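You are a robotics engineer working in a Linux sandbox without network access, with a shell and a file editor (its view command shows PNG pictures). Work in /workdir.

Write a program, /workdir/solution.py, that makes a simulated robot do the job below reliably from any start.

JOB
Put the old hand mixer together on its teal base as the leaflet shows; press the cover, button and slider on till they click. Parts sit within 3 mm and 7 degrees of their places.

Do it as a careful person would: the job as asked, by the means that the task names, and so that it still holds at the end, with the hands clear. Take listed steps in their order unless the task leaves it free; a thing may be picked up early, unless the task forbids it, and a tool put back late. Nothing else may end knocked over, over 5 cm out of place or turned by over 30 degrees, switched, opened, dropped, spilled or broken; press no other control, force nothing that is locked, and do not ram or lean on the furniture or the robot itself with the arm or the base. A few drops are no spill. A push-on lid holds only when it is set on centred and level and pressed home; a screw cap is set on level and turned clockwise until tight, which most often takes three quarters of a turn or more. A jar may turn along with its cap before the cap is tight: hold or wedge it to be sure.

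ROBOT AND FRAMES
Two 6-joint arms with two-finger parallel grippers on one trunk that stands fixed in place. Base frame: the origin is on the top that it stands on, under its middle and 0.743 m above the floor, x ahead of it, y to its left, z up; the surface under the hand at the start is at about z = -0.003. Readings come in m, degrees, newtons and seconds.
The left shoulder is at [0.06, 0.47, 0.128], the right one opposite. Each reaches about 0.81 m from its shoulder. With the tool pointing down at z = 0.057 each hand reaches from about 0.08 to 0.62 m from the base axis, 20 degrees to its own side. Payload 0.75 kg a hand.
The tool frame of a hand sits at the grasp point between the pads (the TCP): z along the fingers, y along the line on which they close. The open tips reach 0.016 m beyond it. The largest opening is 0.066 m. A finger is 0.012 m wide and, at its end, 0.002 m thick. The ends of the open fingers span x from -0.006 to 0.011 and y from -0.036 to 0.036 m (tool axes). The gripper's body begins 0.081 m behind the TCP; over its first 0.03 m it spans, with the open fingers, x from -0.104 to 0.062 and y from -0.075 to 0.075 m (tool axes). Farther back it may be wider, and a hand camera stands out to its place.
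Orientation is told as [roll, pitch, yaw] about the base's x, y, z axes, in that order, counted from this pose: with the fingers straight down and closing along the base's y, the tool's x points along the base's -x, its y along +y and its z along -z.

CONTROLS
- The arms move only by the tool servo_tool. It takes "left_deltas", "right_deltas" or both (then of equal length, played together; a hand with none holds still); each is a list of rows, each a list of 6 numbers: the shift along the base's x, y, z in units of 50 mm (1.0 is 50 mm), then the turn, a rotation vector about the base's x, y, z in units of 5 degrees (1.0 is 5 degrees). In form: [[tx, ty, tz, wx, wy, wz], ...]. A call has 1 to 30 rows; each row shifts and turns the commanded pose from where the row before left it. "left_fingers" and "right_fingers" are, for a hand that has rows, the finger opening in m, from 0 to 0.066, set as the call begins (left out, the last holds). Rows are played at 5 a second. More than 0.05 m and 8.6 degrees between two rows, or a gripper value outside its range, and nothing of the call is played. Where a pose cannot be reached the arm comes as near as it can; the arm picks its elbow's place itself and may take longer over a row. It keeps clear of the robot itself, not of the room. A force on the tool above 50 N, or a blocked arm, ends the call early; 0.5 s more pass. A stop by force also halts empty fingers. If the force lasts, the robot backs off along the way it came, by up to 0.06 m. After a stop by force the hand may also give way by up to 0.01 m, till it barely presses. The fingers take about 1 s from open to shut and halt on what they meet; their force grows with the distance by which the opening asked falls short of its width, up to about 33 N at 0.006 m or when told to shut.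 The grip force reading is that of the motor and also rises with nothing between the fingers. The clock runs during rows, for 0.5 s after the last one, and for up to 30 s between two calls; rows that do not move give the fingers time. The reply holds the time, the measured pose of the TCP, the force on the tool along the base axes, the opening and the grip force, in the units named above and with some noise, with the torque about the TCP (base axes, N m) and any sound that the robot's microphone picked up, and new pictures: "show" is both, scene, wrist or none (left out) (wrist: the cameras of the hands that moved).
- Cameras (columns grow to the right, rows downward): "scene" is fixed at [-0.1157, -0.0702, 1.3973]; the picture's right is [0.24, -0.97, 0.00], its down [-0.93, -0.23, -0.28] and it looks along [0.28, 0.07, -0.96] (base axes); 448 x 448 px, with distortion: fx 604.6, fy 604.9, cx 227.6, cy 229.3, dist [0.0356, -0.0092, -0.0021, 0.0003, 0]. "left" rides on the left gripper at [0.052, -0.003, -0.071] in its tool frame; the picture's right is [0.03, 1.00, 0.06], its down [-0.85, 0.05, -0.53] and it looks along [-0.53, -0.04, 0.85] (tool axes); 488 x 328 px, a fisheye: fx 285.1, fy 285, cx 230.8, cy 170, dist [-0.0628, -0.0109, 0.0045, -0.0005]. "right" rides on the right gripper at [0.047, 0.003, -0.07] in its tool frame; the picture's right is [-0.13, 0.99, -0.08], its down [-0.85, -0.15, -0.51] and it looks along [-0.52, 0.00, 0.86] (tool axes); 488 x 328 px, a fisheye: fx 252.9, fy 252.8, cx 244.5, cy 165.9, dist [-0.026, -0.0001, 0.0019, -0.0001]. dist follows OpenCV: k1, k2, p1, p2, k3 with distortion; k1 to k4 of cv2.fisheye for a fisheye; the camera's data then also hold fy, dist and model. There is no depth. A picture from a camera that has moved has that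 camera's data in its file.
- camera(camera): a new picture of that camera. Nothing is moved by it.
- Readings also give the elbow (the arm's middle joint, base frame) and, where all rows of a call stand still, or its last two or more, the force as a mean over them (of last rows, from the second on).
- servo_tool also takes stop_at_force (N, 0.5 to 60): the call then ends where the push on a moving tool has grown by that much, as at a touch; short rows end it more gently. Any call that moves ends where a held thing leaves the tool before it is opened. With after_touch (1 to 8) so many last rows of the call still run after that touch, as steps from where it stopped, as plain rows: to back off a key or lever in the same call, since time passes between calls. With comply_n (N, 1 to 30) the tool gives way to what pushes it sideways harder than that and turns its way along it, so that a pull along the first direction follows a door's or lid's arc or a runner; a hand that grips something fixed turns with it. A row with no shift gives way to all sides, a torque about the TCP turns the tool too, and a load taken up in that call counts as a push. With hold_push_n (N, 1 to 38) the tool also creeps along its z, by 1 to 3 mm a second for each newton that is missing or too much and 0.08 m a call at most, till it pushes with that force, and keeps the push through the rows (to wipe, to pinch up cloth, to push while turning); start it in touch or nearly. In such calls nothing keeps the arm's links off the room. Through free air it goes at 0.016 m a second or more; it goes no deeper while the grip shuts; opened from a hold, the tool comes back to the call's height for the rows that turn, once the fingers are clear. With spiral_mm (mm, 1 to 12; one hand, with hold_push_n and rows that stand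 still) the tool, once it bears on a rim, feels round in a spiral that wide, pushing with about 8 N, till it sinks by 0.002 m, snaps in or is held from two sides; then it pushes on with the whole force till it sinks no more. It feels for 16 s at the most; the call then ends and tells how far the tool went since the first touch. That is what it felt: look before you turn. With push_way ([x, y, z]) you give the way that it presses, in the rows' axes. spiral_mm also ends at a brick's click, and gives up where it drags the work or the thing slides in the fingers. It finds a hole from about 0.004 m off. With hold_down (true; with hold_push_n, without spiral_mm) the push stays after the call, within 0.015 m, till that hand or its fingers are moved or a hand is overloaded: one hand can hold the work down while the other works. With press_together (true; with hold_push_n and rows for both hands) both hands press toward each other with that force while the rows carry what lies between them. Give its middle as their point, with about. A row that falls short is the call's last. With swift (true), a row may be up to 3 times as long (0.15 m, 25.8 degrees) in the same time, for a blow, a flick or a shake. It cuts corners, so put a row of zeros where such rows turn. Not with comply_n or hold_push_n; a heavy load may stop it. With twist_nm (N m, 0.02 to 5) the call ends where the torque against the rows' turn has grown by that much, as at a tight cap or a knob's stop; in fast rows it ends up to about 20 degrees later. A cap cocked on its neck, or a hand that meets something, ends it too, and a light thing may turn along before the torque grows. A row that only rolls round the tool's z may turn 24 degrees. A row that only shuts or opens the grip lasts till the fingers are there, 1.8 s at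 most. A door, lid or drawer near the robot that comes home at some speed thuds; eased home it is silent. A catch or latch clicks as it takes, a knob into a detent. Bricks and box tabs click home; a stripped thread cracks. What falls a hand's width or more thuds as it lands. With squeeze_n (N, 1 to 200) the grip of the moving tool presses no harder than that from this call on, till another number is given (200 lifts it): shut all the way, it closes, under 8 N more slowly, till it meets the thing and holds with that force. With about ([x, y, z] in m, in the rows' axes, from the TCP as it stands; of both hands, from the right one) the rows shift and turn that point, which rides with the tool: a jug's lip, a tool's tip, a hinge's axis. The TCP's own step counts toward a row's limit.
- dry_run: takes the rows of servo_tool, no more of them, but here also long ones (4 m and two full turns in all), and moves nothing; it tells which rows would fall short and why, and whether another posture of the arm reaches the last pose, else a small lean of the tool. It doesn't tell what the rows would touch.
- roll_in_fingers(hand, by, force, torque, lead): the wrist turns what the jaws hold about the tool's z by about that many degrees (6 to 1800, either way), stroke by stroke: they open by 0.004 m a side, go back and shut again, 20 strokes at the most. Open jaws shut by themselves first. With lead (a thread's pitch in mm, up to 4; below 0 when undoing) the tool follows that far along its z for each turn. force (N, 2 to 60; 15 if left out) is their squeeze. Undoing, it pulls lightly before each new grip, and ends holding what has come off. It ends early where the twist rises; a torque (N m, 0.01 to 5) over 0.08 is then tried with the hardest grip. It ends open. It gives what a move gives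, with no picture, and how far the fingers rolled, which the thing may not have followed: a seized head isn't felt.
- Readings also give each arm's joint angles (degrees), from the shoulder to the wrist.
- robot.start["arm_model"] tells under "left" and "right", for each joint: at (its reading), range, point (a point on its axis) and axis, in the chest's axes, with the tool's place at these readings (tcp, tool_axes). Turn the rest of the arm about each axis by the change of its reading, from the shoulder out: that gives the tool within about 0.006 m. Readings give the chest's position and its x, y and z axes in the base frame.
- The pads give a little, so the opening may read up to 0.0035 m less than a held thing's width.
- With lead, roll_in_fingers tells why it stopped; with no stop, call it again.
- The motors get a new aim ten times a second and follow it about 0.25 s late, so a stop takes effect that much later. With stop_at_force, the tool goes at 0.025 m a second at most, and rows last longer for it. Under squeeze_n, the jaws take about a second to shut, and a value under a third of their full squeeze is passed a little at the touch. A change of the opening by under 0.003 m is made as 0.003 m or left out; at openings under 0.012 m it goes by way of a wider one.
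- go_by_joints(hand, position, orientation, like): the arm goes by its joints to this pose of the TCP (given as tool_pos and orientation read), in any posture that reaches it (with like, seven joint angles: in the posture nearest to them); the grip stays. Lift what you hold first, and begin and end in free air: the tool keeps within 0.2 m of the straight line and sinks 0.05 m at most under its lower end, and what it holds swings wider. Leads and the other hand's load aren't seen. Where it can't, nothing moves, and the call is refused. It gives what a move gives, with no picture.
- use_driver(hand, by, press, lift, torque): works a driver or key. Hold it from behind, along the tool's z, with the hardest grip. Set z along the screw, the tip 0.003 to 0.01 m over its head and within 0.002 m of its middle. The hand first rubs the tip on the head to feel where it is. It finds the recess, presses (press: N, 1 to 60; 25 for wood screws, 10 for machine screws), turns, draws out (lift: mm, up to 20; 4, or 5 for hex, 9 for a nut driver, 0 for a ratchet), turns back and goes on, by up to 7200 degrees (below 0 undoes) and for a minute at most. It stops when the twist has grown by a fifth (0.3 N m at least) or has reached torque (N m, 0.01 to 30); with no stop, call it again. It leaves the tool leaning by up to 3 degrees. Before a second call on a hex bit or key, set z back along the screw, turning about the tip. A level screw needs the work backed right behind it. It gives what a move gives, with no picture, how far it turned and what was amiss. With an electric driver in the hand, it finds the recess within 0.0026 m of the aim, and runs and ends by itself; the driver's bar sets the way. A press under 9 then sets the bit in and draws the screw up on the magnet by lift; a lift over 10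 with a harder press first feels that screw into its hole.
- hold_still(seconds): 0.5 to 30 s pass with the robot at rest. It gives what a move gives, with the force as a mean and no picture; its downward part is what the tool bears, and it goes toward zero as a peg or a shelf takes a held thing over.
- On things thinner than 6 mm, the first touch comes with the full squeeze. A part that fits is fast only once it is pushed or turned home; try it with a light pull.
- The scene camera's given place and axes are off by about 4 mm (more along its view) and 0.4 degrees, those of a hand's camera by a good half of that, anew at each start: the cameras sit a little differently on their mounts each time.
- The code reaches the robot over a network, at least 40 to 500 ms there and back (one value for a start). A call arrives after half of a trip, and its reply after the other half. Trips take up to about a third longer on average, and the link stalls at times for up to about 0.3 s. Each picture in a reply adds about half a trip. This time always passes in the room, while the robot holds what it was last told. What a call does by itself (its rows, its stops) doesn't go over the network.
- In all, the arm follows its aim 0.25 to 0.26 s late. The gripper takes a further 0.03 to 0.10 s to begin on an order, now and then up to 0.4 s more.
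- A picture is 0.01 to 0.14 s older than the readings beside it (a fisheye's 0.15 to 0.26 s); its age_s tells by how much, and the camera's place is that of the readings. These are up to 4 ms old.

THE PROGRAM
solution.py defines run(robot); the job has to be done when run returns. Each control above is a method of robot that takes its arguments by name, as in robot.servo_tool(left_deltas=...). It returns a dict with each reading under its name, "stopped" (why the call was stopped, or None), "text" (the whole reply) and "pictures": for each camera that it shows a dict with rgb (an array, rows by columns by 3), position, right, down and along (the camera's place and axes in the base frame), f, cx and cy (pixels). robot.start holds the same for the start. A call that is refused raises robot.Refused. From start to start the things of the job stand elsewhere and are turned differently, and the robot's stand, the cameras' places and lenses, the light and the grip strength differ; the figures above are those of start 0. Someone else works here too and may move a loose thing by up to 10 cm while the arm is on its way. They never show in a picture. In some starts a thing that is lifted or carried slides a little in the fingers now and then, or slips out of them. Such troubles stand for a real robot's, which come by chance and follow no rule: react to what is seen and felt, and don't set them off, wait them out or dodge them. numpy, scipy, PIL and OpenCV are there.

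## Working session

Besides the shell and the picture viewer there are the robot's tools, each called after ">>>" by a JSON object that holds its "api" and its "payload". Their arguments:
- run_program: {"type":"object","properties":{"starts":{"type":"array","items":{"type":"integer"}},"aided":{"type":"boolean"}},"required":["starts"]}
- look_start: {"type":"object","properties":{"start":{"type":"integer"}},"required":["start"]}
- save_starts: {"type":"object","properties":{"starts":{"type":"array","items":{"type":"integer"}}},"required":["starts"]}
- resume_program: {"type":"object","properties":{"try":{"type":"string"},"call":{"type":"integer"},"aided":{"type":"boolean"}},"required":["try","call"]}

Start 0 reads:
t: 0.0
left_tool_pos: [0.3143, 0.1617, 0.2268]
left_orientation: [1.0, 0.8, -0.2]
left_force: [0.4, -0.1, 1.3]
left_torque: [-0.01, 0.03, 0.01]
left_opening: 0.0661
left_grasp_force: 0.1
left_joint angles: [50.5, 8.8, 0.0, 79.2, 0.0, 93.4, 50.2]
left_elbow: [0.1261, 0.3891, 0.4149]
right_tool_pos: [0.3263, -0.1324, 0.2269]
right_orientation: [-1.0, 0.7, 0.4]
right_force: [-0.5, -0.1, 0.2]
right_torque: [0.0, 0.0, 0.03]
right_opening: 0.0661
right_grasp_force: 0.0
right_joint angles: [51.8, 15.0, 0.0, 70.4, -0.1, 95.8, 51.3]
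right_elbow: [0.1439, -0.364, 0.4021]
chest position: [-0.0001, -0.0001, 0.128]
chest axes: [[1.0, 0.0001, 0.0], [-0.0001, 1.0, 0.0], [0.0, 0.0, 1.0]]
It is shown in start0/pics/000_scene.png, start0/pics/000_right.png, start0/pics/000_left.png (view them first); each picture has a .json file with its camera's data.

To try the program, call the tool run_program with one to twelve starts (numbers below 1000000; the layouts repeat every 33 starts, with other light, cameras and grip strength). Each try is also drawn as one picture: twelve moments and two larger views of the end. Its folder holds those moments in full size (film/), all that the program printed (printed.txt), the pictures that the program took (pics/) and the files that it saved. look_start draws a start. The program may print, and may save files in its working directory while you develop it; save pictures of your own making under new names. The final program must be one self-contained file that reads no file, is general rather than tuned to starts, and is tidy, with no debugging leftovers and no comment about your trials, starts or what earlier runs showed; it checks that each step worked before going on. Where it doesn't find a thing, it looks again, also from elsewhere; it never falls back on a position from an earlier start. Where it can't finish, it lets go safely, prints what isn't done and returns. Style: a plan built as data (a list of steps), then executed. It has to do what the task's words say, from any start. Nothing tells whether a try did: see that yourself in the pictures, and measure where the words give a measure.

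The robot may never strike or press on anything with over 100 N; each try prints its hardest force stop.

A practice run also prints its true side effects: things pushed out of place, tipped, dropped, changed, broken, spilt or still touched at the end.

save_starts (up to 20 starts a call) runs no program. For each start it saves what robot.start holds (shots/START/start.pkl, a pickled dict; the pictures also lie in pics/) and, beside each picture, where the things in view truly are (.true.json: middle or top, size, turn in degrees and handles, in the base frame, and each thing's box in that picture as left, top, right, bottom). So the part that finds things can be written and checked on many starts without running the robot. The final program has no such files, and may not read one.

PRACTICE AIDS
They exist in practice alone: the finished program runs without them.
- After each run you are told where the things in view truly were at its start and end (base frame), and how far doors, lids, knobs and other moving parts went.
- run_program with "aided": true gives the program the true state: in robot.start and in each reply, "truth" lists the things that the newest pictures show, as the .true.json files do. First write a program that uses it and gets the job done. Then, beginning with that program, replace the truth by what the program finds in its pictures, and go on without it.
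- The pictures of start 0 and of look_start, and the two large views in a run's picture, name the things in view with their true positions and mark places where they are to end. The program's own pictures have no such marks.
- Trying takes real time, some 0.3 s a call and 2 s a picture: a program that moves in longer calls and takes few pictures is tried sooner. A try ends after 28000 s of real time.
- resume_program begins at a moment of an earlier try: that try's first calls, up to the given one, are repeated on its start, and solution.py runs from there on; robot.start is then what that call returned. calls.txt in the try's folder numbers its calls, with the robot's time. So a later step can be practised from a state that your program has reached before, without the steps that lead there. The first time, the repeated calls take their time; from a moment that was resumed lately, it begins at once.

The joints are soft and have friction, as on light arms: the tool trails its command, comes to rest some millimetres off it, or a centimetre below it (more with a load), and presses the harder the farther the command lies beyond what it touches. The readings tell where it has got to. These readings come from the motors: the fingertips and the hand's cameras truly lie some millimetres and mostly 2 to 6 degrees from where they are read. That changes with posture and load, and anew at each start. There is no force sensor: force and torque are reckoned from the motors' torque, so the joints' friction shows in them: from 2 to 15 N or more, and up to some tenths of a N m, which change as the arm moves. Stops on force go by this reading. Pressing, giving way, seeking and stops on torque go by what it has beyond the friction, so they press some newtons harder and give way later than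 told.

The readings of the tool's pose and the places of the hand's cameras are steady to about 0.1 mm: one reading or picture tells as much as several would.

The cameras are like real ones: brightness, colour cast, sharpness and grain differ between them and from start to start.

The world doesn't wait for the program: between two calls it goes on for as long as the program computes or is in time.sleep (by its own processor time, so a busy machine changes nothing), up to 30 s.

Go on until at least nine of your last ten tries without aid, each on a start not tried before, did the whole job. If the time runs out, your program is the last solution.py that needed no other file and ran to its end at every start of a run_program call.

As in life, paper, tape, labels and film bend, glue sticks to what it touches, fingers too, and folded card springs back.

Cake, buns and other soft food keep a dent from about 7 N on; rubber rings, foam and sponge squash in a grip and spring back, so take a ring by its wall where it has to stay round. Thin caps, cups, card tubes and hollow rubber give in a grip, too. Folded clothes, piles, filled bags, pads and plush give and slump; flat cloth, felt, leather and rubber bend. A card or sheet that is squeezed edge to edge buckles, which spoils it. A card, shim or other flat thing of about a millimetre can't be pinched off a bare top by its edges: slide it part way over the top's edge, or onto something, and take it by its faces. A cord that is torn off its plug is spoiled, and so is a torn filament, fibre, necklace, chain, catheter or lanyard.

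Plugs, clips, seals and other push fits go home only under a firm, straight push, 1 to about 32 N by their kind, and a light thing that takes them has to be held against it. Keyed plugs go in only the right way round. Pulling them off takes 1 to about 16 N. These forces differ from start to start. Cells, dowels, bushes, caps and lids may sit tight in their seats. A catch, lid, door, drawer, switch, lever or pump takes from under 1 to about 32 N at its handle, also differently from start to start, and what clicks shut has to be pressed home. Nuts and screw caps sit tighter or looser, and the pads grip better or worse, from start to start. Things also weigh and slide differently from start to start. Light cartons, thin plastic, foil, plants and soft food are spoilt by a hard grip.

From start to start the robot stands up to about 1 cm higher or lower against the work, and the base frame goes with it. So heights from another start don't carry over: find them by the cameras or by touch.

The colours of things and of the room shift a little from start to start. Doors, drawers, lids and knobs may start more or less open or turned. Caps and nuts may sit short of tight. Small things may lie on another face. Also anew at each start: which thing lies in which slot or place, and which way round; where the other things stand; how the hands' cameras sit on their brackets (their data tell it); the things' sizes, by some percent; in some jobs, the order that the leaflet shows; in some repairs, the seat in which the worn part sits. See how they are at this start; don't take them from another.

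```bash
cd /workdir; ls -laR . | head -50; for f in start0/pics/*.json; do echo $f; cat $f; echo; done; nproc; free -g; python3 -V; pip list 2>/dev/null
```

```text
.:
total 16
drwxr-xr-x  4 agent agent 4096 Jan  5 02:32 .
drwxr-xr-x 22 root  root  4096 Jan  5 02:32 ..
drwxr-xr-x  2 agent agent 4096 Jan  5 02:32 pics
drwxr-xr-x  3 agent agent 4096 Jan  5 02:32 start0

./pics:
total 8
drwxr-xr-x 2 agent agent 4096 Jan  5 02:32 .
drwxr-xr-x 4 agent agent 4096 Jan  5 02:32 ..

./start0:
total 12
drwxr-xr-x 3 agent agent 4096 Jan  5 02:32 .
drwxr-xr-x 4 agent agent 4096 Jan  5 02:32 ..
drwxr-xr-x 2 agent agent 4096 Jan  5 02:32 pics

./start0/pics:
total 816
drwxr-xr-x 2 agent agent   4096 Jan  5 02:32 .
drwxr-xr-x 3 agent agent   4096 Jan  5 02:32 ..
-rw-r--r-- 1 agent agent    277 Jan  1  1970 000_left.json
-rw-r--r-- 1 agent agent 260615 Jan  1  1970 000_left.png
-rw-r--r-- 1 agent agent    276 Jan  1  1970 000_right.json
-rw-r--r-- 1 agent agent 250849 Jan  1  1970 000_right.png
-rw-r--r-- 1 agent agent    278 Jan  1  1970 000_scene.json
-rw-r--r-- 1 agent agent 297278 Jan  1  1970 000_scene.png
start0/pics/000_left.json
{"position": [0.2626, 0.1567, 0.2976], "right": [-0.0218, 0.9989, -0.0413], "down": [0.8526, 0.0402, 0.5209], "along": [0.522, -0.0239, -0.8526], "f": 285.1, "cx": 230.8, "cy": 170.0, "fy": 285.0, "dist": [-0.0628, -0.0109, 0.0045, -0.0005], "model": "fisheye", "age_s": 0.251}
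start0/pics/000_right.json
{"position": [0.2797, -0.1283, 0.2969], "right": [0.1221, 0.9907, 0.0606], "down": [0.8522, -0.136, 0.5053], "along": [0.5088, -0.0102, -0.8609], "f": 252.9, "cx": 244.5, "cy": 165.9, "fy": 252.8, "dist": [-0.026, -0.0001, 0.0019, -0.0001], "model": "fisheye", "age_s": 0.245}
start0/pics/000_scene.json
{"position": [-0.1157, -0.0702, 1.3973], "right": [0.2413, -0.9705, 0.0], "down": [-0.9304, -0.2313, -0.2844], "along": [0.276, 0.0686, -0.9587], "f": 604.6, "cx": 227.6, "cy": 229.3, "fy": 604.9, "dist": [0.0356, -0.0092, -0.0021, 0.0003, 0], "model": "radial", "age_s": 0.104}
2
               total        used        free      shared  buff/cache   available
Mem:               3           0           3           0           0           3
Swap:              0           0           0
Python 3.13.15
```

View /workdir/start0/pics/000_scene.png

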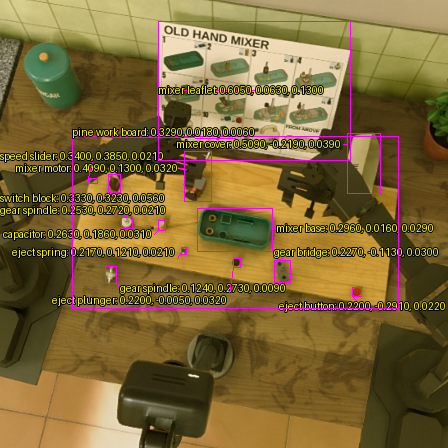

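View /workdir/start0/pics/000_right.png

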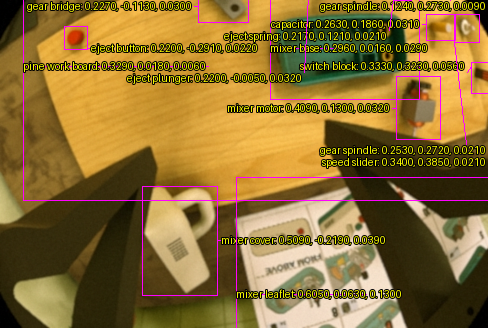

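View /workdir/start0/pics/000_left.png

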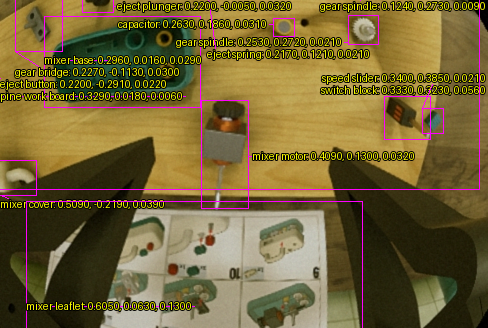

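>>> {"api": "save_starts", "payload": {"starts": [0,1,2,3,4,5,6,7,8,9,10,11,12,13,14,15,16,17,18,19]}}

```text
shots/0: start.pkl, pics/000_scene.true.json, pics/000_right.true.json, pics/000_left.true.json
shots/1: start.pkl, pics/000_scene.true.json, pics/000_right.true.json, pics/000_left.true.json
shots/2: start.pkl, pics/000_scene.true.json, pics/000_right.true.json, pics/000_left.true.json
shots/3: start.pkl, pics/000_scene.true.json, pics/000_right.true.json, pics/000_left.true.json
shots/4: start.pkl, pics/000_scene.true.json, pics/000_right.true.json, pics/000_left.true.json
shots/5: start.pkl, pics/000_scene.true.json, pics/000_right.true.json, pics/000_left.true.json
shots/6: start.pkl, pics/000_scene.true.json, pics/000_right.true.json, pics/000_left.true.json
shots/7: start.pkl, pics/000_scene.true.json, pics/000_right.true.json, pics/000_left.true.json
shots/8: start.pkl, pics/000_scene.true.json, pics/000_right.true.json, pics/000_left.true.json
shots/9: start.pkl, pics/000_scene.true.json, pics/000_right.true.json, pics/000_left.true.json
shots/10: start.pkl, pics/000_scene.true.json, pics/000_right.true.json, pics/000_left.true.json
shots/11: start.pkl, pics/000_scene.true.json, pics/000_right.true.json, pics/000_left.true.json
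shots/12: start.pkl, pics/000_scene.true.json, pics/000_right.true.json, pics/000_left.true.json
shots/13: start.pkl, pics/000_scene.true.json, pics/000_right.true.json, pics/000_left.true.json
shots/14: start.pkl, pics/000_scene.true.json, pics/000_right.true.json, pics/000_left.true.json
shots/15: start.pkl, pics/000_scene.true.json, pics/000_right.true.json, pics/000_left.true.json
shots/16: start.pkl, pics/000_scene.true.json, pics/000_right.true.json, pics/000_left.true.json
shots/17: start.pkl, pics/000_scene.true.json, pics/000_right.true.json, pics/000_left.true.json
shots/18: start.pkl, pics/000_scene.true.json, pics/000_right.true.json, pics/000_left.true.json
shots/19: start.pkl, pics/000_scene.true.json, pics/000_right.true.json, pics/000_left.true.json
```

```bash
cd /workdir; ls -R shots | head -40; ls pics | head; python3 -c "
import numpy, scipy, PIL, cv2; print(numpy.__version__, scipy.__version__, PIL.__version__, cv2.__version__)
import importlib
for m in ['torch','sklearn','numba','matplotlib','mujoco','jax','skimage']:
    try:
        importlib.import_module(m); print(m,'yes')
    except Exception as e: print(m,'no')
"; which gcc g++ cc clang
```

```text
shots:
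0
1
10
11
12
13
14
15
16
17
18
19
2
3
4
5
6
7
8
9

shots/0:
pics
start.pkl

shots/0/pics:
000_left.json
000_left.png
000_left.true.json
000_right.json
000_right.png
000_right.true.json
000_scene.json
000_scene.png
000_scene.true.json

shots/1:
pics
start.pkl
2.3.5 1.16.1 12.3.0 4.12.0
torch no
sklearn no
numba no
matplotlib no
mujoco yes
jax no
skimage nowhich: no gcc in (/usr/local/sbin:/usr/local/bin:/usr/sbin:/usr/bin:/sbin:/bin)
which: no g++ in (/usr/local/sbin:/usr/local/bin:/usr/sbin:/usr/bin:/sbin:/bin)
which: no cc in (/usr/local/sbin:/usr/local/bin:/usr/sbin:/usr/bin:/sbin:/bin)
which: no clang in (/usr/local/sbin:/usr/local/bin:/usr/sbin:/usr/bin:/sbin:/bin)
```

```bash
cd /workdir; cat shots/0/pics/000_scene.true.json; echo; python3 -c "
import pickle
d=pickle.load(open('shots/0/start.pkl','rb'))
for k,v in d.items():
    if k=='pictures':
        for c,p in v.items(): print(c,{a:(b if a!='rgb' else b.shape) for a,b in p.items()})
    else: print(k,repr(v))
"
```

```text
{"time_s": 0.0, "things": [{"name": "mixer base", "centre": [0.296, 0.016, 0.029], "size": [0.172, 0.076, 0.03], "yaw": -87.0, "tilt": 0, "foot_top_z": [0.014, 0.044], "box": [197, 208, 272, 251]}, {"name": "mixer motor", "centre": [0.409, 0.13, 0.032], "size": [0.129, 0.042, 0.035], "yaw": 174.0, "tilt": 0, "foot_top_z": [0.014, 0.05], "box": [184, 151, 211, 201]}, {"name": "capacitor", "centre": [0.263, 0.186, 0.031], "size": [0.015, 0.015, 0.034], "yaw": 95.0, "tilt": 0, "foot_top_z": [0.014, 0.049], "box": [158, 220, 165, 230]}, {"name": "switch block", "centre": [0.333, 0.323, 0.056], "size": [0.019, 0.017, 0.084], "yaw": 177.0, "tilt": 0, "foot_top_z": [0.014, 0.098], "box": [108, 174, 120, 192]}, {"name": "gear spindle", "centre": [0.124, 0.273, 0.009], "size": [0.026, 0.026, 0.04],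 "yaw": 156.0, "tilt": 116, "foot_top_z": [-0.013, 0.032], "box": [105, 266, 116, 283]}, {"name": "gear spindle", "centre": [0.253, 0.272, 0.021], "size": [0.026, 0.026, 0.04], "yaw": -153.0, "tilt": 0, "foot_top_z": [0.001, 0.041], "box": [121, 217, 132, 228]}, {"name": "gear bridge", "centre": [0.227, -0.113, 0.03], "size": [0.021, 0.051, 0.031], "yaw": -59.0, "tilt": 0, "foot_top_z": [0.014, 0.045], "box": [274, 260, 290, 282]}, {"name": "eject spring", "centre": [0.217, 0.121, 0.021], "size": [0.013, 0.012, 0.013], "yaw": -78.0, "tilt": 0, "foot_top_z": [0.014, 0.028], "box": [181, 247, 186, 254]}, {"name": "eject plunger", "centre": [0.22, -0.005, 0.032], "size": [0.017, 0.016, 0.036], "yaw": 129.0, "tilt": 0, "foot_top_z": [0.014, 0.051], "box": [233, 258, 240, 267]}, {"name": "mixer cover", "centre": [0.509, -0.219, 0.039], "size": [0.172, 0.076, 0.1], "yaw": 176.0, "tilt": 121, "foot_top_z": [-0.038, 0.116], "box": [347, 133, 380, 193]}, {"name": "eject button", "centre": [0.22, -0.291, 0.022], "size": [0.019, 0.019, 0.014], "yaw": -44.0, "tilt": 0, "foot_top_z": [0.014, 0.029], "box": [352, 287, 361, 296]}, {"name": "speed slider", "centre": [0.34, 0.385, 0.021], "size": [0.021, 0.014, 0.013], "yaw": -36.0, "tilt": 0, "foot_top_z": [0.014, 0.028], "box": [88, 178, 97, 183]}, {"name": "pine work board", "centre": [0.329, 0.018, 0.006], "size": [0.744, 0.296, 0.017], "yaw": -87.0, "tilt": 0, "foot_top_z": [-0.003, 0.014], "box": [72, 136, 398, 308]}, {"name": "mixer leaflet", "centre": [0.605, 0.063, 0.13], "size": [0.42, 0.193, 0.265], "yaw": -86.0, "tilt": 0, "foot_top_z": [-0.003, 0.262], "box": [158, 21, 350, 160]}]}
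stopped None
text 't: 0.0\nleft_tool_pos: [0.3143, 0.1617, 0.2268]\nleft_orientation: [1.0, 0.8, -0.2]\nleft_force: [0.4, -0.1, 1.3]\nleft_torque: [-0.01, 0.03, 0.01]\nleft_opening: 0.0661\nleft_grasp_force: 0.1\nleft_joint angles: [50.5, 8.8, 0.0, 79.2, 0.0, 93.4, 50.2]\nleft_elbow: [0.1261, 0.3891, 0.4149]\nright_tool_pos: [0.3263, -0.1324, 0.2269]\nright_orientation: [-1.0, 0.7, 0.4]\nright_force: [-0.5, -0.1, 0.2]\nright_torque: [0.0, 0.0, 0.03]\nright_opening: 0.0661\nright_grasp_force: 0.0\nright_joint angles: [51.8, 15.0, 0.0, 70.4, -0.1, 95.8, 51.3]\nright_elbow: [0.1439, -0.364, 0.4021]\nchest position: [-0.0001, -0.0001, 0.128]\nchest axes: [[1.0, 0.0001, 0.0], [-0.0001, 1.0, 0.0], [0.0, 0.0, 1.0]]'
t 0.0
left_tool_pos [0.3143, 0.1617, 0.2268]
left_orientation [1.0, 0.8, -0.2]
left_force [0.4, -0.1, 1.3]
left_torque [-0.01, 0.03, 0.01]
left_opening 0.0661
left_grasp_force 0.1
left_joint angles [50.5, 8.8, 0.0, 79.2, 0.0, 93.4, 50.2]
left_elbow [0.1261, 0.3891, 0.4149]
right_tool_pos [0.3263, -0.1324, 0.2269]
right_orientation [-1.0, 0.7, 0.4]
right_force [-0.5, -0.1, 0.2]
right_torque [0.0, 0.0, 0.03]
right_opening 0.0661
right_grasp_force 0.0
right_joint angles [51.8, 15.0, 0.0, 70.4, -0.1, 95.8, 51.3]
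right_elbow [0.1439, -0.364, 0.4021]
chest position [-0.0001, -0.0001, 0.128]
chest axes [[1.0, 0.0001, 0.0], [-0.0001, 1.0, 0.0], [0.0, 0.0, 1.0]]
scene {'position': array([-0.1157, -0.0702,  1.3973]), 'right': array([ 0.2413, -0.9705,  0.    ]), 'down': array([-0.9304, -0.2313, -0.2844]), 'along': array([ 0.276 ,  0.0686, -0.9587]), 'f': 604.6, 'cx': 227.6, 'cy': 229.3, 'fy': 604.9, 'dist': array([ 0.0356, -0.0092, -0.0021,  0.0003,  0.    ]), 'model': 'radial', 'age_s': 0.104, 'rgb': (448, 448, 3)}
right {'position': array([ 0.2797, -0.1283,  0.2969]), 'right': array([0.1221, 0.9907, 0.0606]), 'down': array([ 0.8522, -0.136 ,  0.5053]), 'along': array([ 0.5088, -0.0102, -0.8609]), 'f': 252.9, 'cx': 244.5, 'cy': 165.9, 'fy': 252.8, 'dist': array([-0.026 , -0.0001,  0.0019, -0.0001]), 'model': 'fisheye', 'age_s': 0.245, 'rgb': (328, 488, 3)}
left {'position': array([0.2626, 0.1567, 0.2976]), 'right': array([-0.0218,  0.9989, -0.0413]), 'down': array([0.8526, 0.0402, 0.5209]), 'along': array([ 0.522 , -0.0239, -0.8526]), 'f': 285.1, 'cx': 230.8, 'cy': 170.0, 'fy': 285.0, 'dist': array([-0.0628, -0.0109,  0.0045, -0.0005]), 'model': 'fisheye', 'age_s': 0.251, 'rgb': (328, 488, 3)}
arm_model {'left': {'at': [50.48, 8.76, 0.0, 79.17, 0.0, 93.43, 50.22], 'range': [[-175.0, 175.0], [-104.0, 70.0], [0.0, 0.0], [2.0, 178.0], [-175.0, 175.0], [-105.0, 126.0], [-175.0, 175.0]], 'point': [[0.06, 0.47, -0.048], [0.06, 0.47, 0.0], [0.06, 0.47, 0.0], [0.1265, 0.3894, 0.2875], [0.2537, 0.2352, 0.2947], [0.3173, 0.1581, 0.2983], [0.3157, 0.16, 0.1936]], 'axis': [[0.0, 0.0, -1.0], [0.7714, 0.6364, 0.0], [0.0, 0.0, 0.0], [0.7714, 0.6364, 0.0], [-0.636, 0.7709, -0.0362], [0.7714, 0.6364, -0.0001], [0.0151, -0.0182, 0.9997]], 'slides': [False, False, False, False, False, False, False], 'tcp':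 [0.3144, 0.1617, 0.0986], 'tool_axes': [[-0.9999, 0.0036, 0.0144], [0.0039, 0.9998, 0.0181], [-0.0143, 0.0182, -0.9997]]}, 'right': {'at': [51.76, 15.0, 0.0, 70.39, -0.06, 95.81, 51.3], 'range': [[-175.0, 175.0], [-104.0, 70.0], [0.0, 0.0], [2.0, 178.0], [-175.0, 175.0], [-105.0, 126.0], [-175.0, 175.0]], 'point': [[0.06, -0.47, -0.048], [0.06, -0.47, 0.0], [0.06, -0.47, 0.0], [0.1437, -0.3639, 0.2744], [0.2671, -0.2073, 0.2905], [0.3288, -0.129, 0.2986], [0.3275, -0.1308, 0.1938]], 'axis': [[0.0, 0.0, 1.0], [-0.7854, 0.619, 0.0], [0.0, 0.0, 0.0], [-0.7854, 0.619, 0.0], [0.617, 0.7829, 0.0805], [-0.7853, 0.6191, -0.001], [-0.0121, -0.017, -0.9998]], 'slides': [False, False, False, False, False, False, False], 'tcp': [0.3264, -0.1324, 0.0989], 'tool_axes': [[-0.9999, -0.0071, 0.0115], [-0.0073, 0.9998, -0.0169], [-0.0113, -0.017, -0.9998]]}}
```

```bash
cd /workdir; mkdir -p v; python3 -c "
import cv2,numpy as np
im=cv2.imread('shots/0/pics/000_scene.png')
cv2.imwrite('v/a.png',cv2.resize(im[0:330,40:420],None,fx=4,fy=4,interpolation=cv2.INTER_CUBIC))
ims=[cv2.imread(f'shots/{i}/pics/000_scene.png') for i in range(1,13)]
cv2.imwrite('v/b.png',np.vstack([np.hstack(ims[i*4:i*4+4]) for i in range(3)]))
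"
```

```text
(no output)
```

View /workdir/v/a.png

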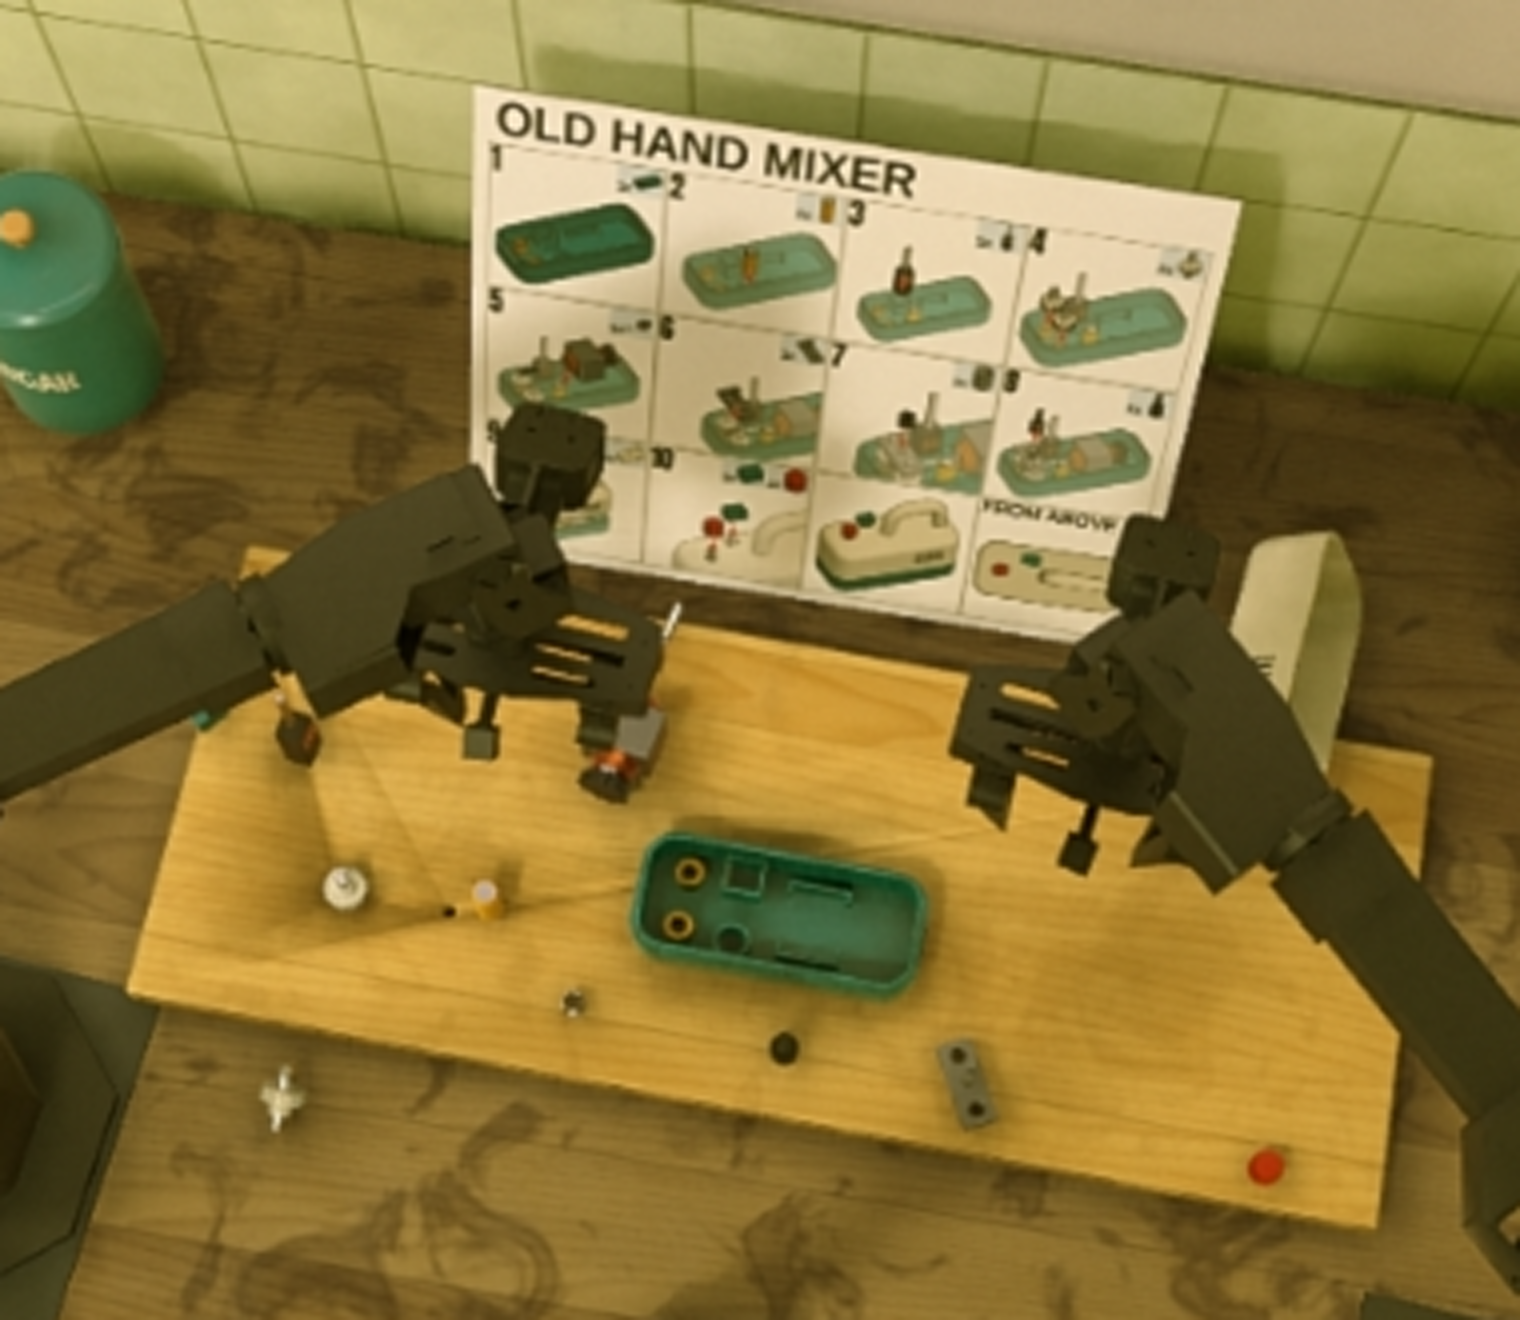

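View /workdir/v/b.png

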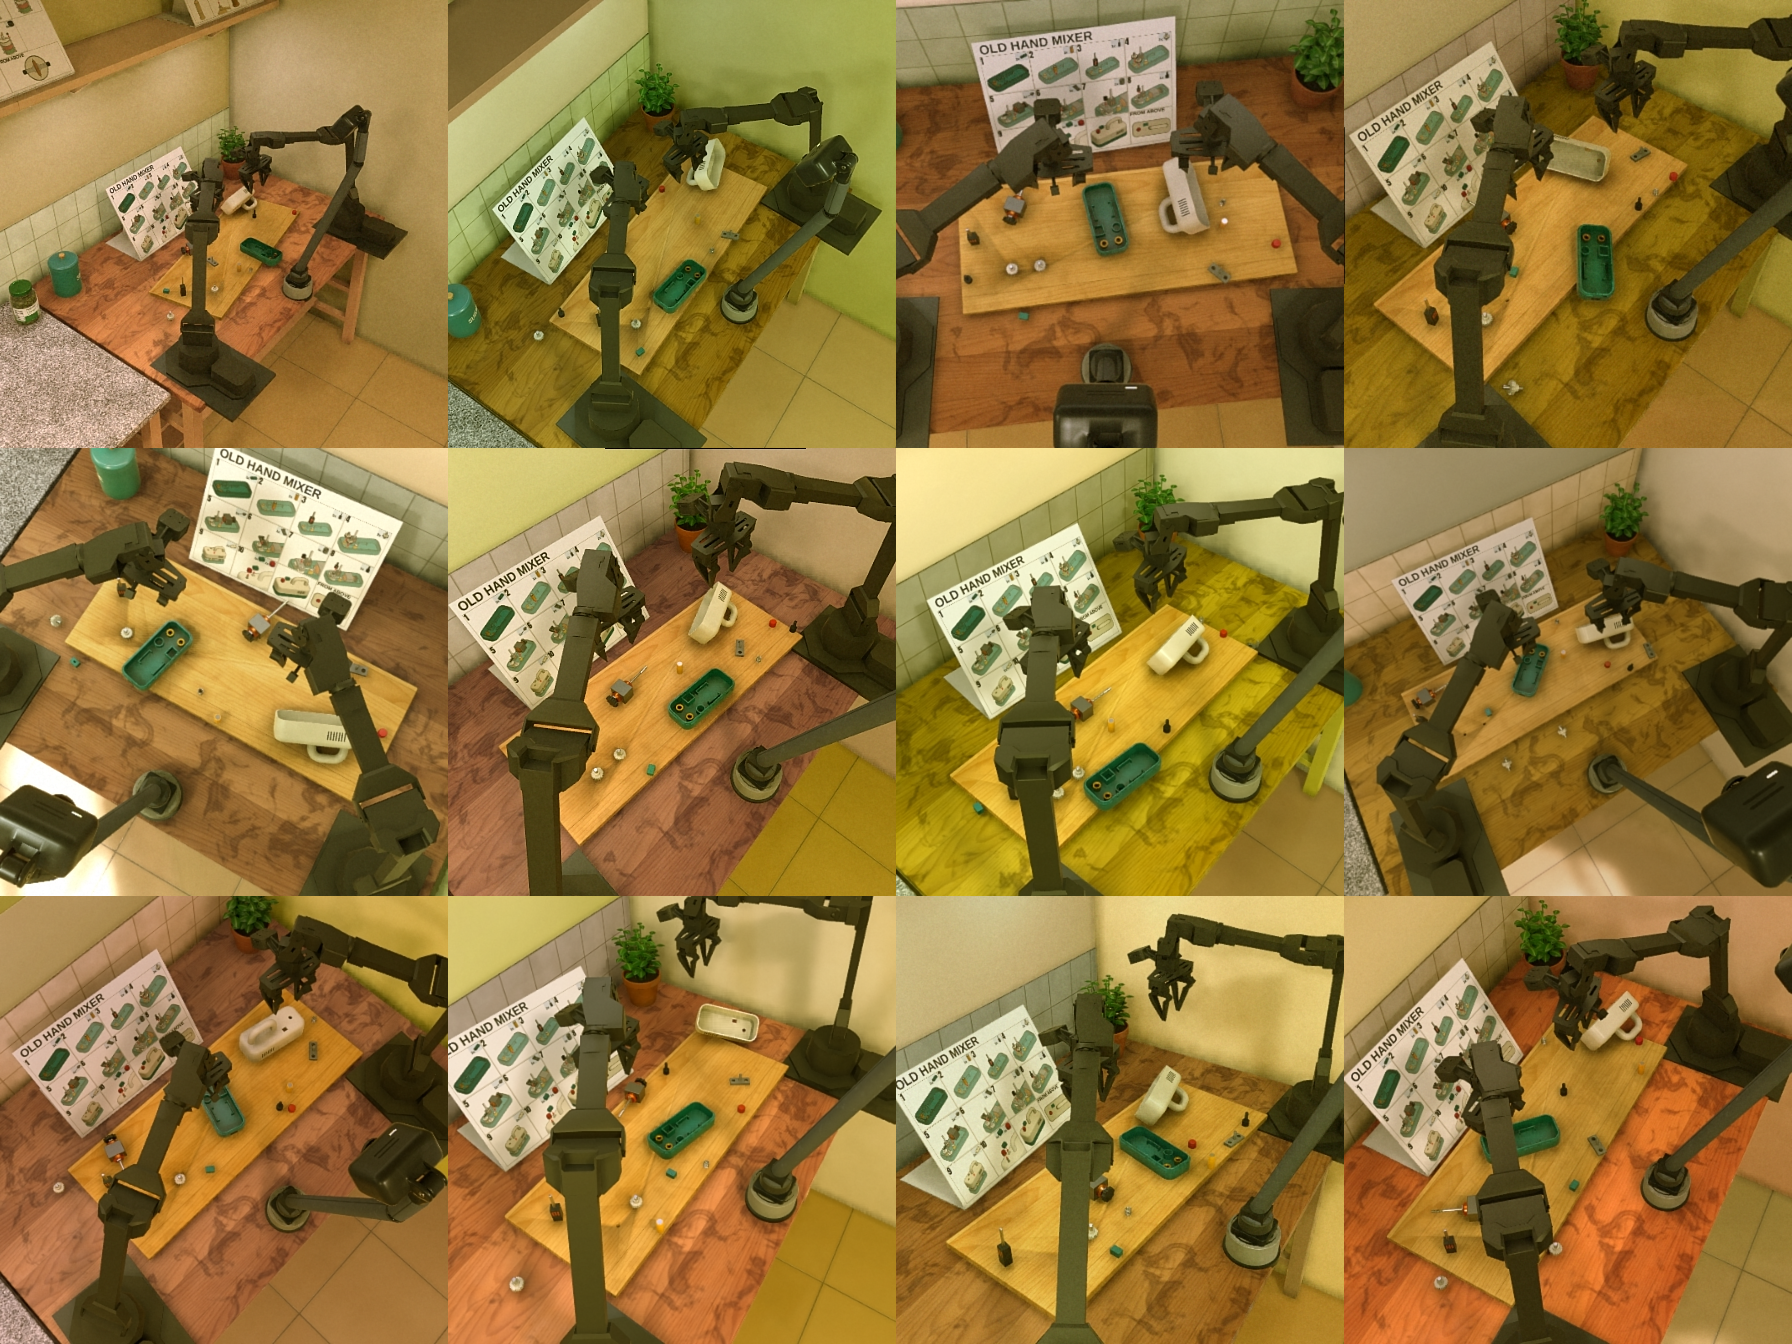

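>>> {"api": "save_starts", "payload": {"starts": [20,21,22,23,24,25,26,27,28,29,30,31,32,33,34,35,36,66,67,68]}}

```text
shots/20: start.pkl, pics/000_scene.true.json, pics/000_right.true.json, pics/000_left.true.json
shots/21: start.pkl, pics/000_scene.true.json, pics/000_right.true.json, pics/000_left.true.json
shots/22: start.pkl, pics/000_scene.true.json, pics/000_right.true.json, pics/000_left.true.json
shots/23: start.pkl, pics/000_scene.true.json, pics/000_right.true.json, pics/000_left.true.json
shots/24: start.pkl, pics/000_scene.true.json, pics/000_right.true.json, pics/000_left.true.json
shots/25: start.pkl, pics/000_scene.true.json, pics/000_right.true.json, pics/000_left.true.json
shots/26: start.pkl, pics/000_scene.true.json, pics/000_right.true.json, pics/000_left.true.json
shots/27: start.pkl, pics/000_scene.true.json, pics/000_right.true.json, pics/000_left.true.json
shots/28: start.pkl, pics/000_scene.true.json, pics/000_right.true.json, pics/000_left.true.json
shots/29: start.pkl, pics/000_scene.true.json, pics/000_right.true.json, pics/000_left.true.json
shots/30: start.pkl, pics/000_scene.true.json, pics/000_right.true.json, pics/000_left.true.json
shots/31: start.pkl, pics/000_scene.true.json, pics/000_right.true.json, pics/000_left.true.json
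shots/32: start.pkl, pics/000_scene.true.json, pics/000_right.true.json, pics/000_left.true.json
shots/33: start.pkl, pics/000_scene.true.json, pics/000_right.true.json, pics/000_left.true.json
shots/34: start.pkl, pics/000_scene.true.json, pics/000_right.true.json, pics/000_left.true.json
shots/35: start.pkl, pics/000_scene.true.json, pics/000_right.true.json, pics/000_left.true.json
shots/36: start.pkl, pics/000_scene.true.json, pics/000_right.true.json, pics/000_left.true.json
shots/66: start.pkl, pics/000_scene.true.json, pics/000_right.true.json, pics/000_left.true.json
shots/67: start.pkl, pics/000_scene.true.json, pics/000_right.true.json, pics/000_left.true.json
shots/68: start.pkl, pics/000_scene.true.json, pics/000_right.true.json, pics/000_left.true.json
```

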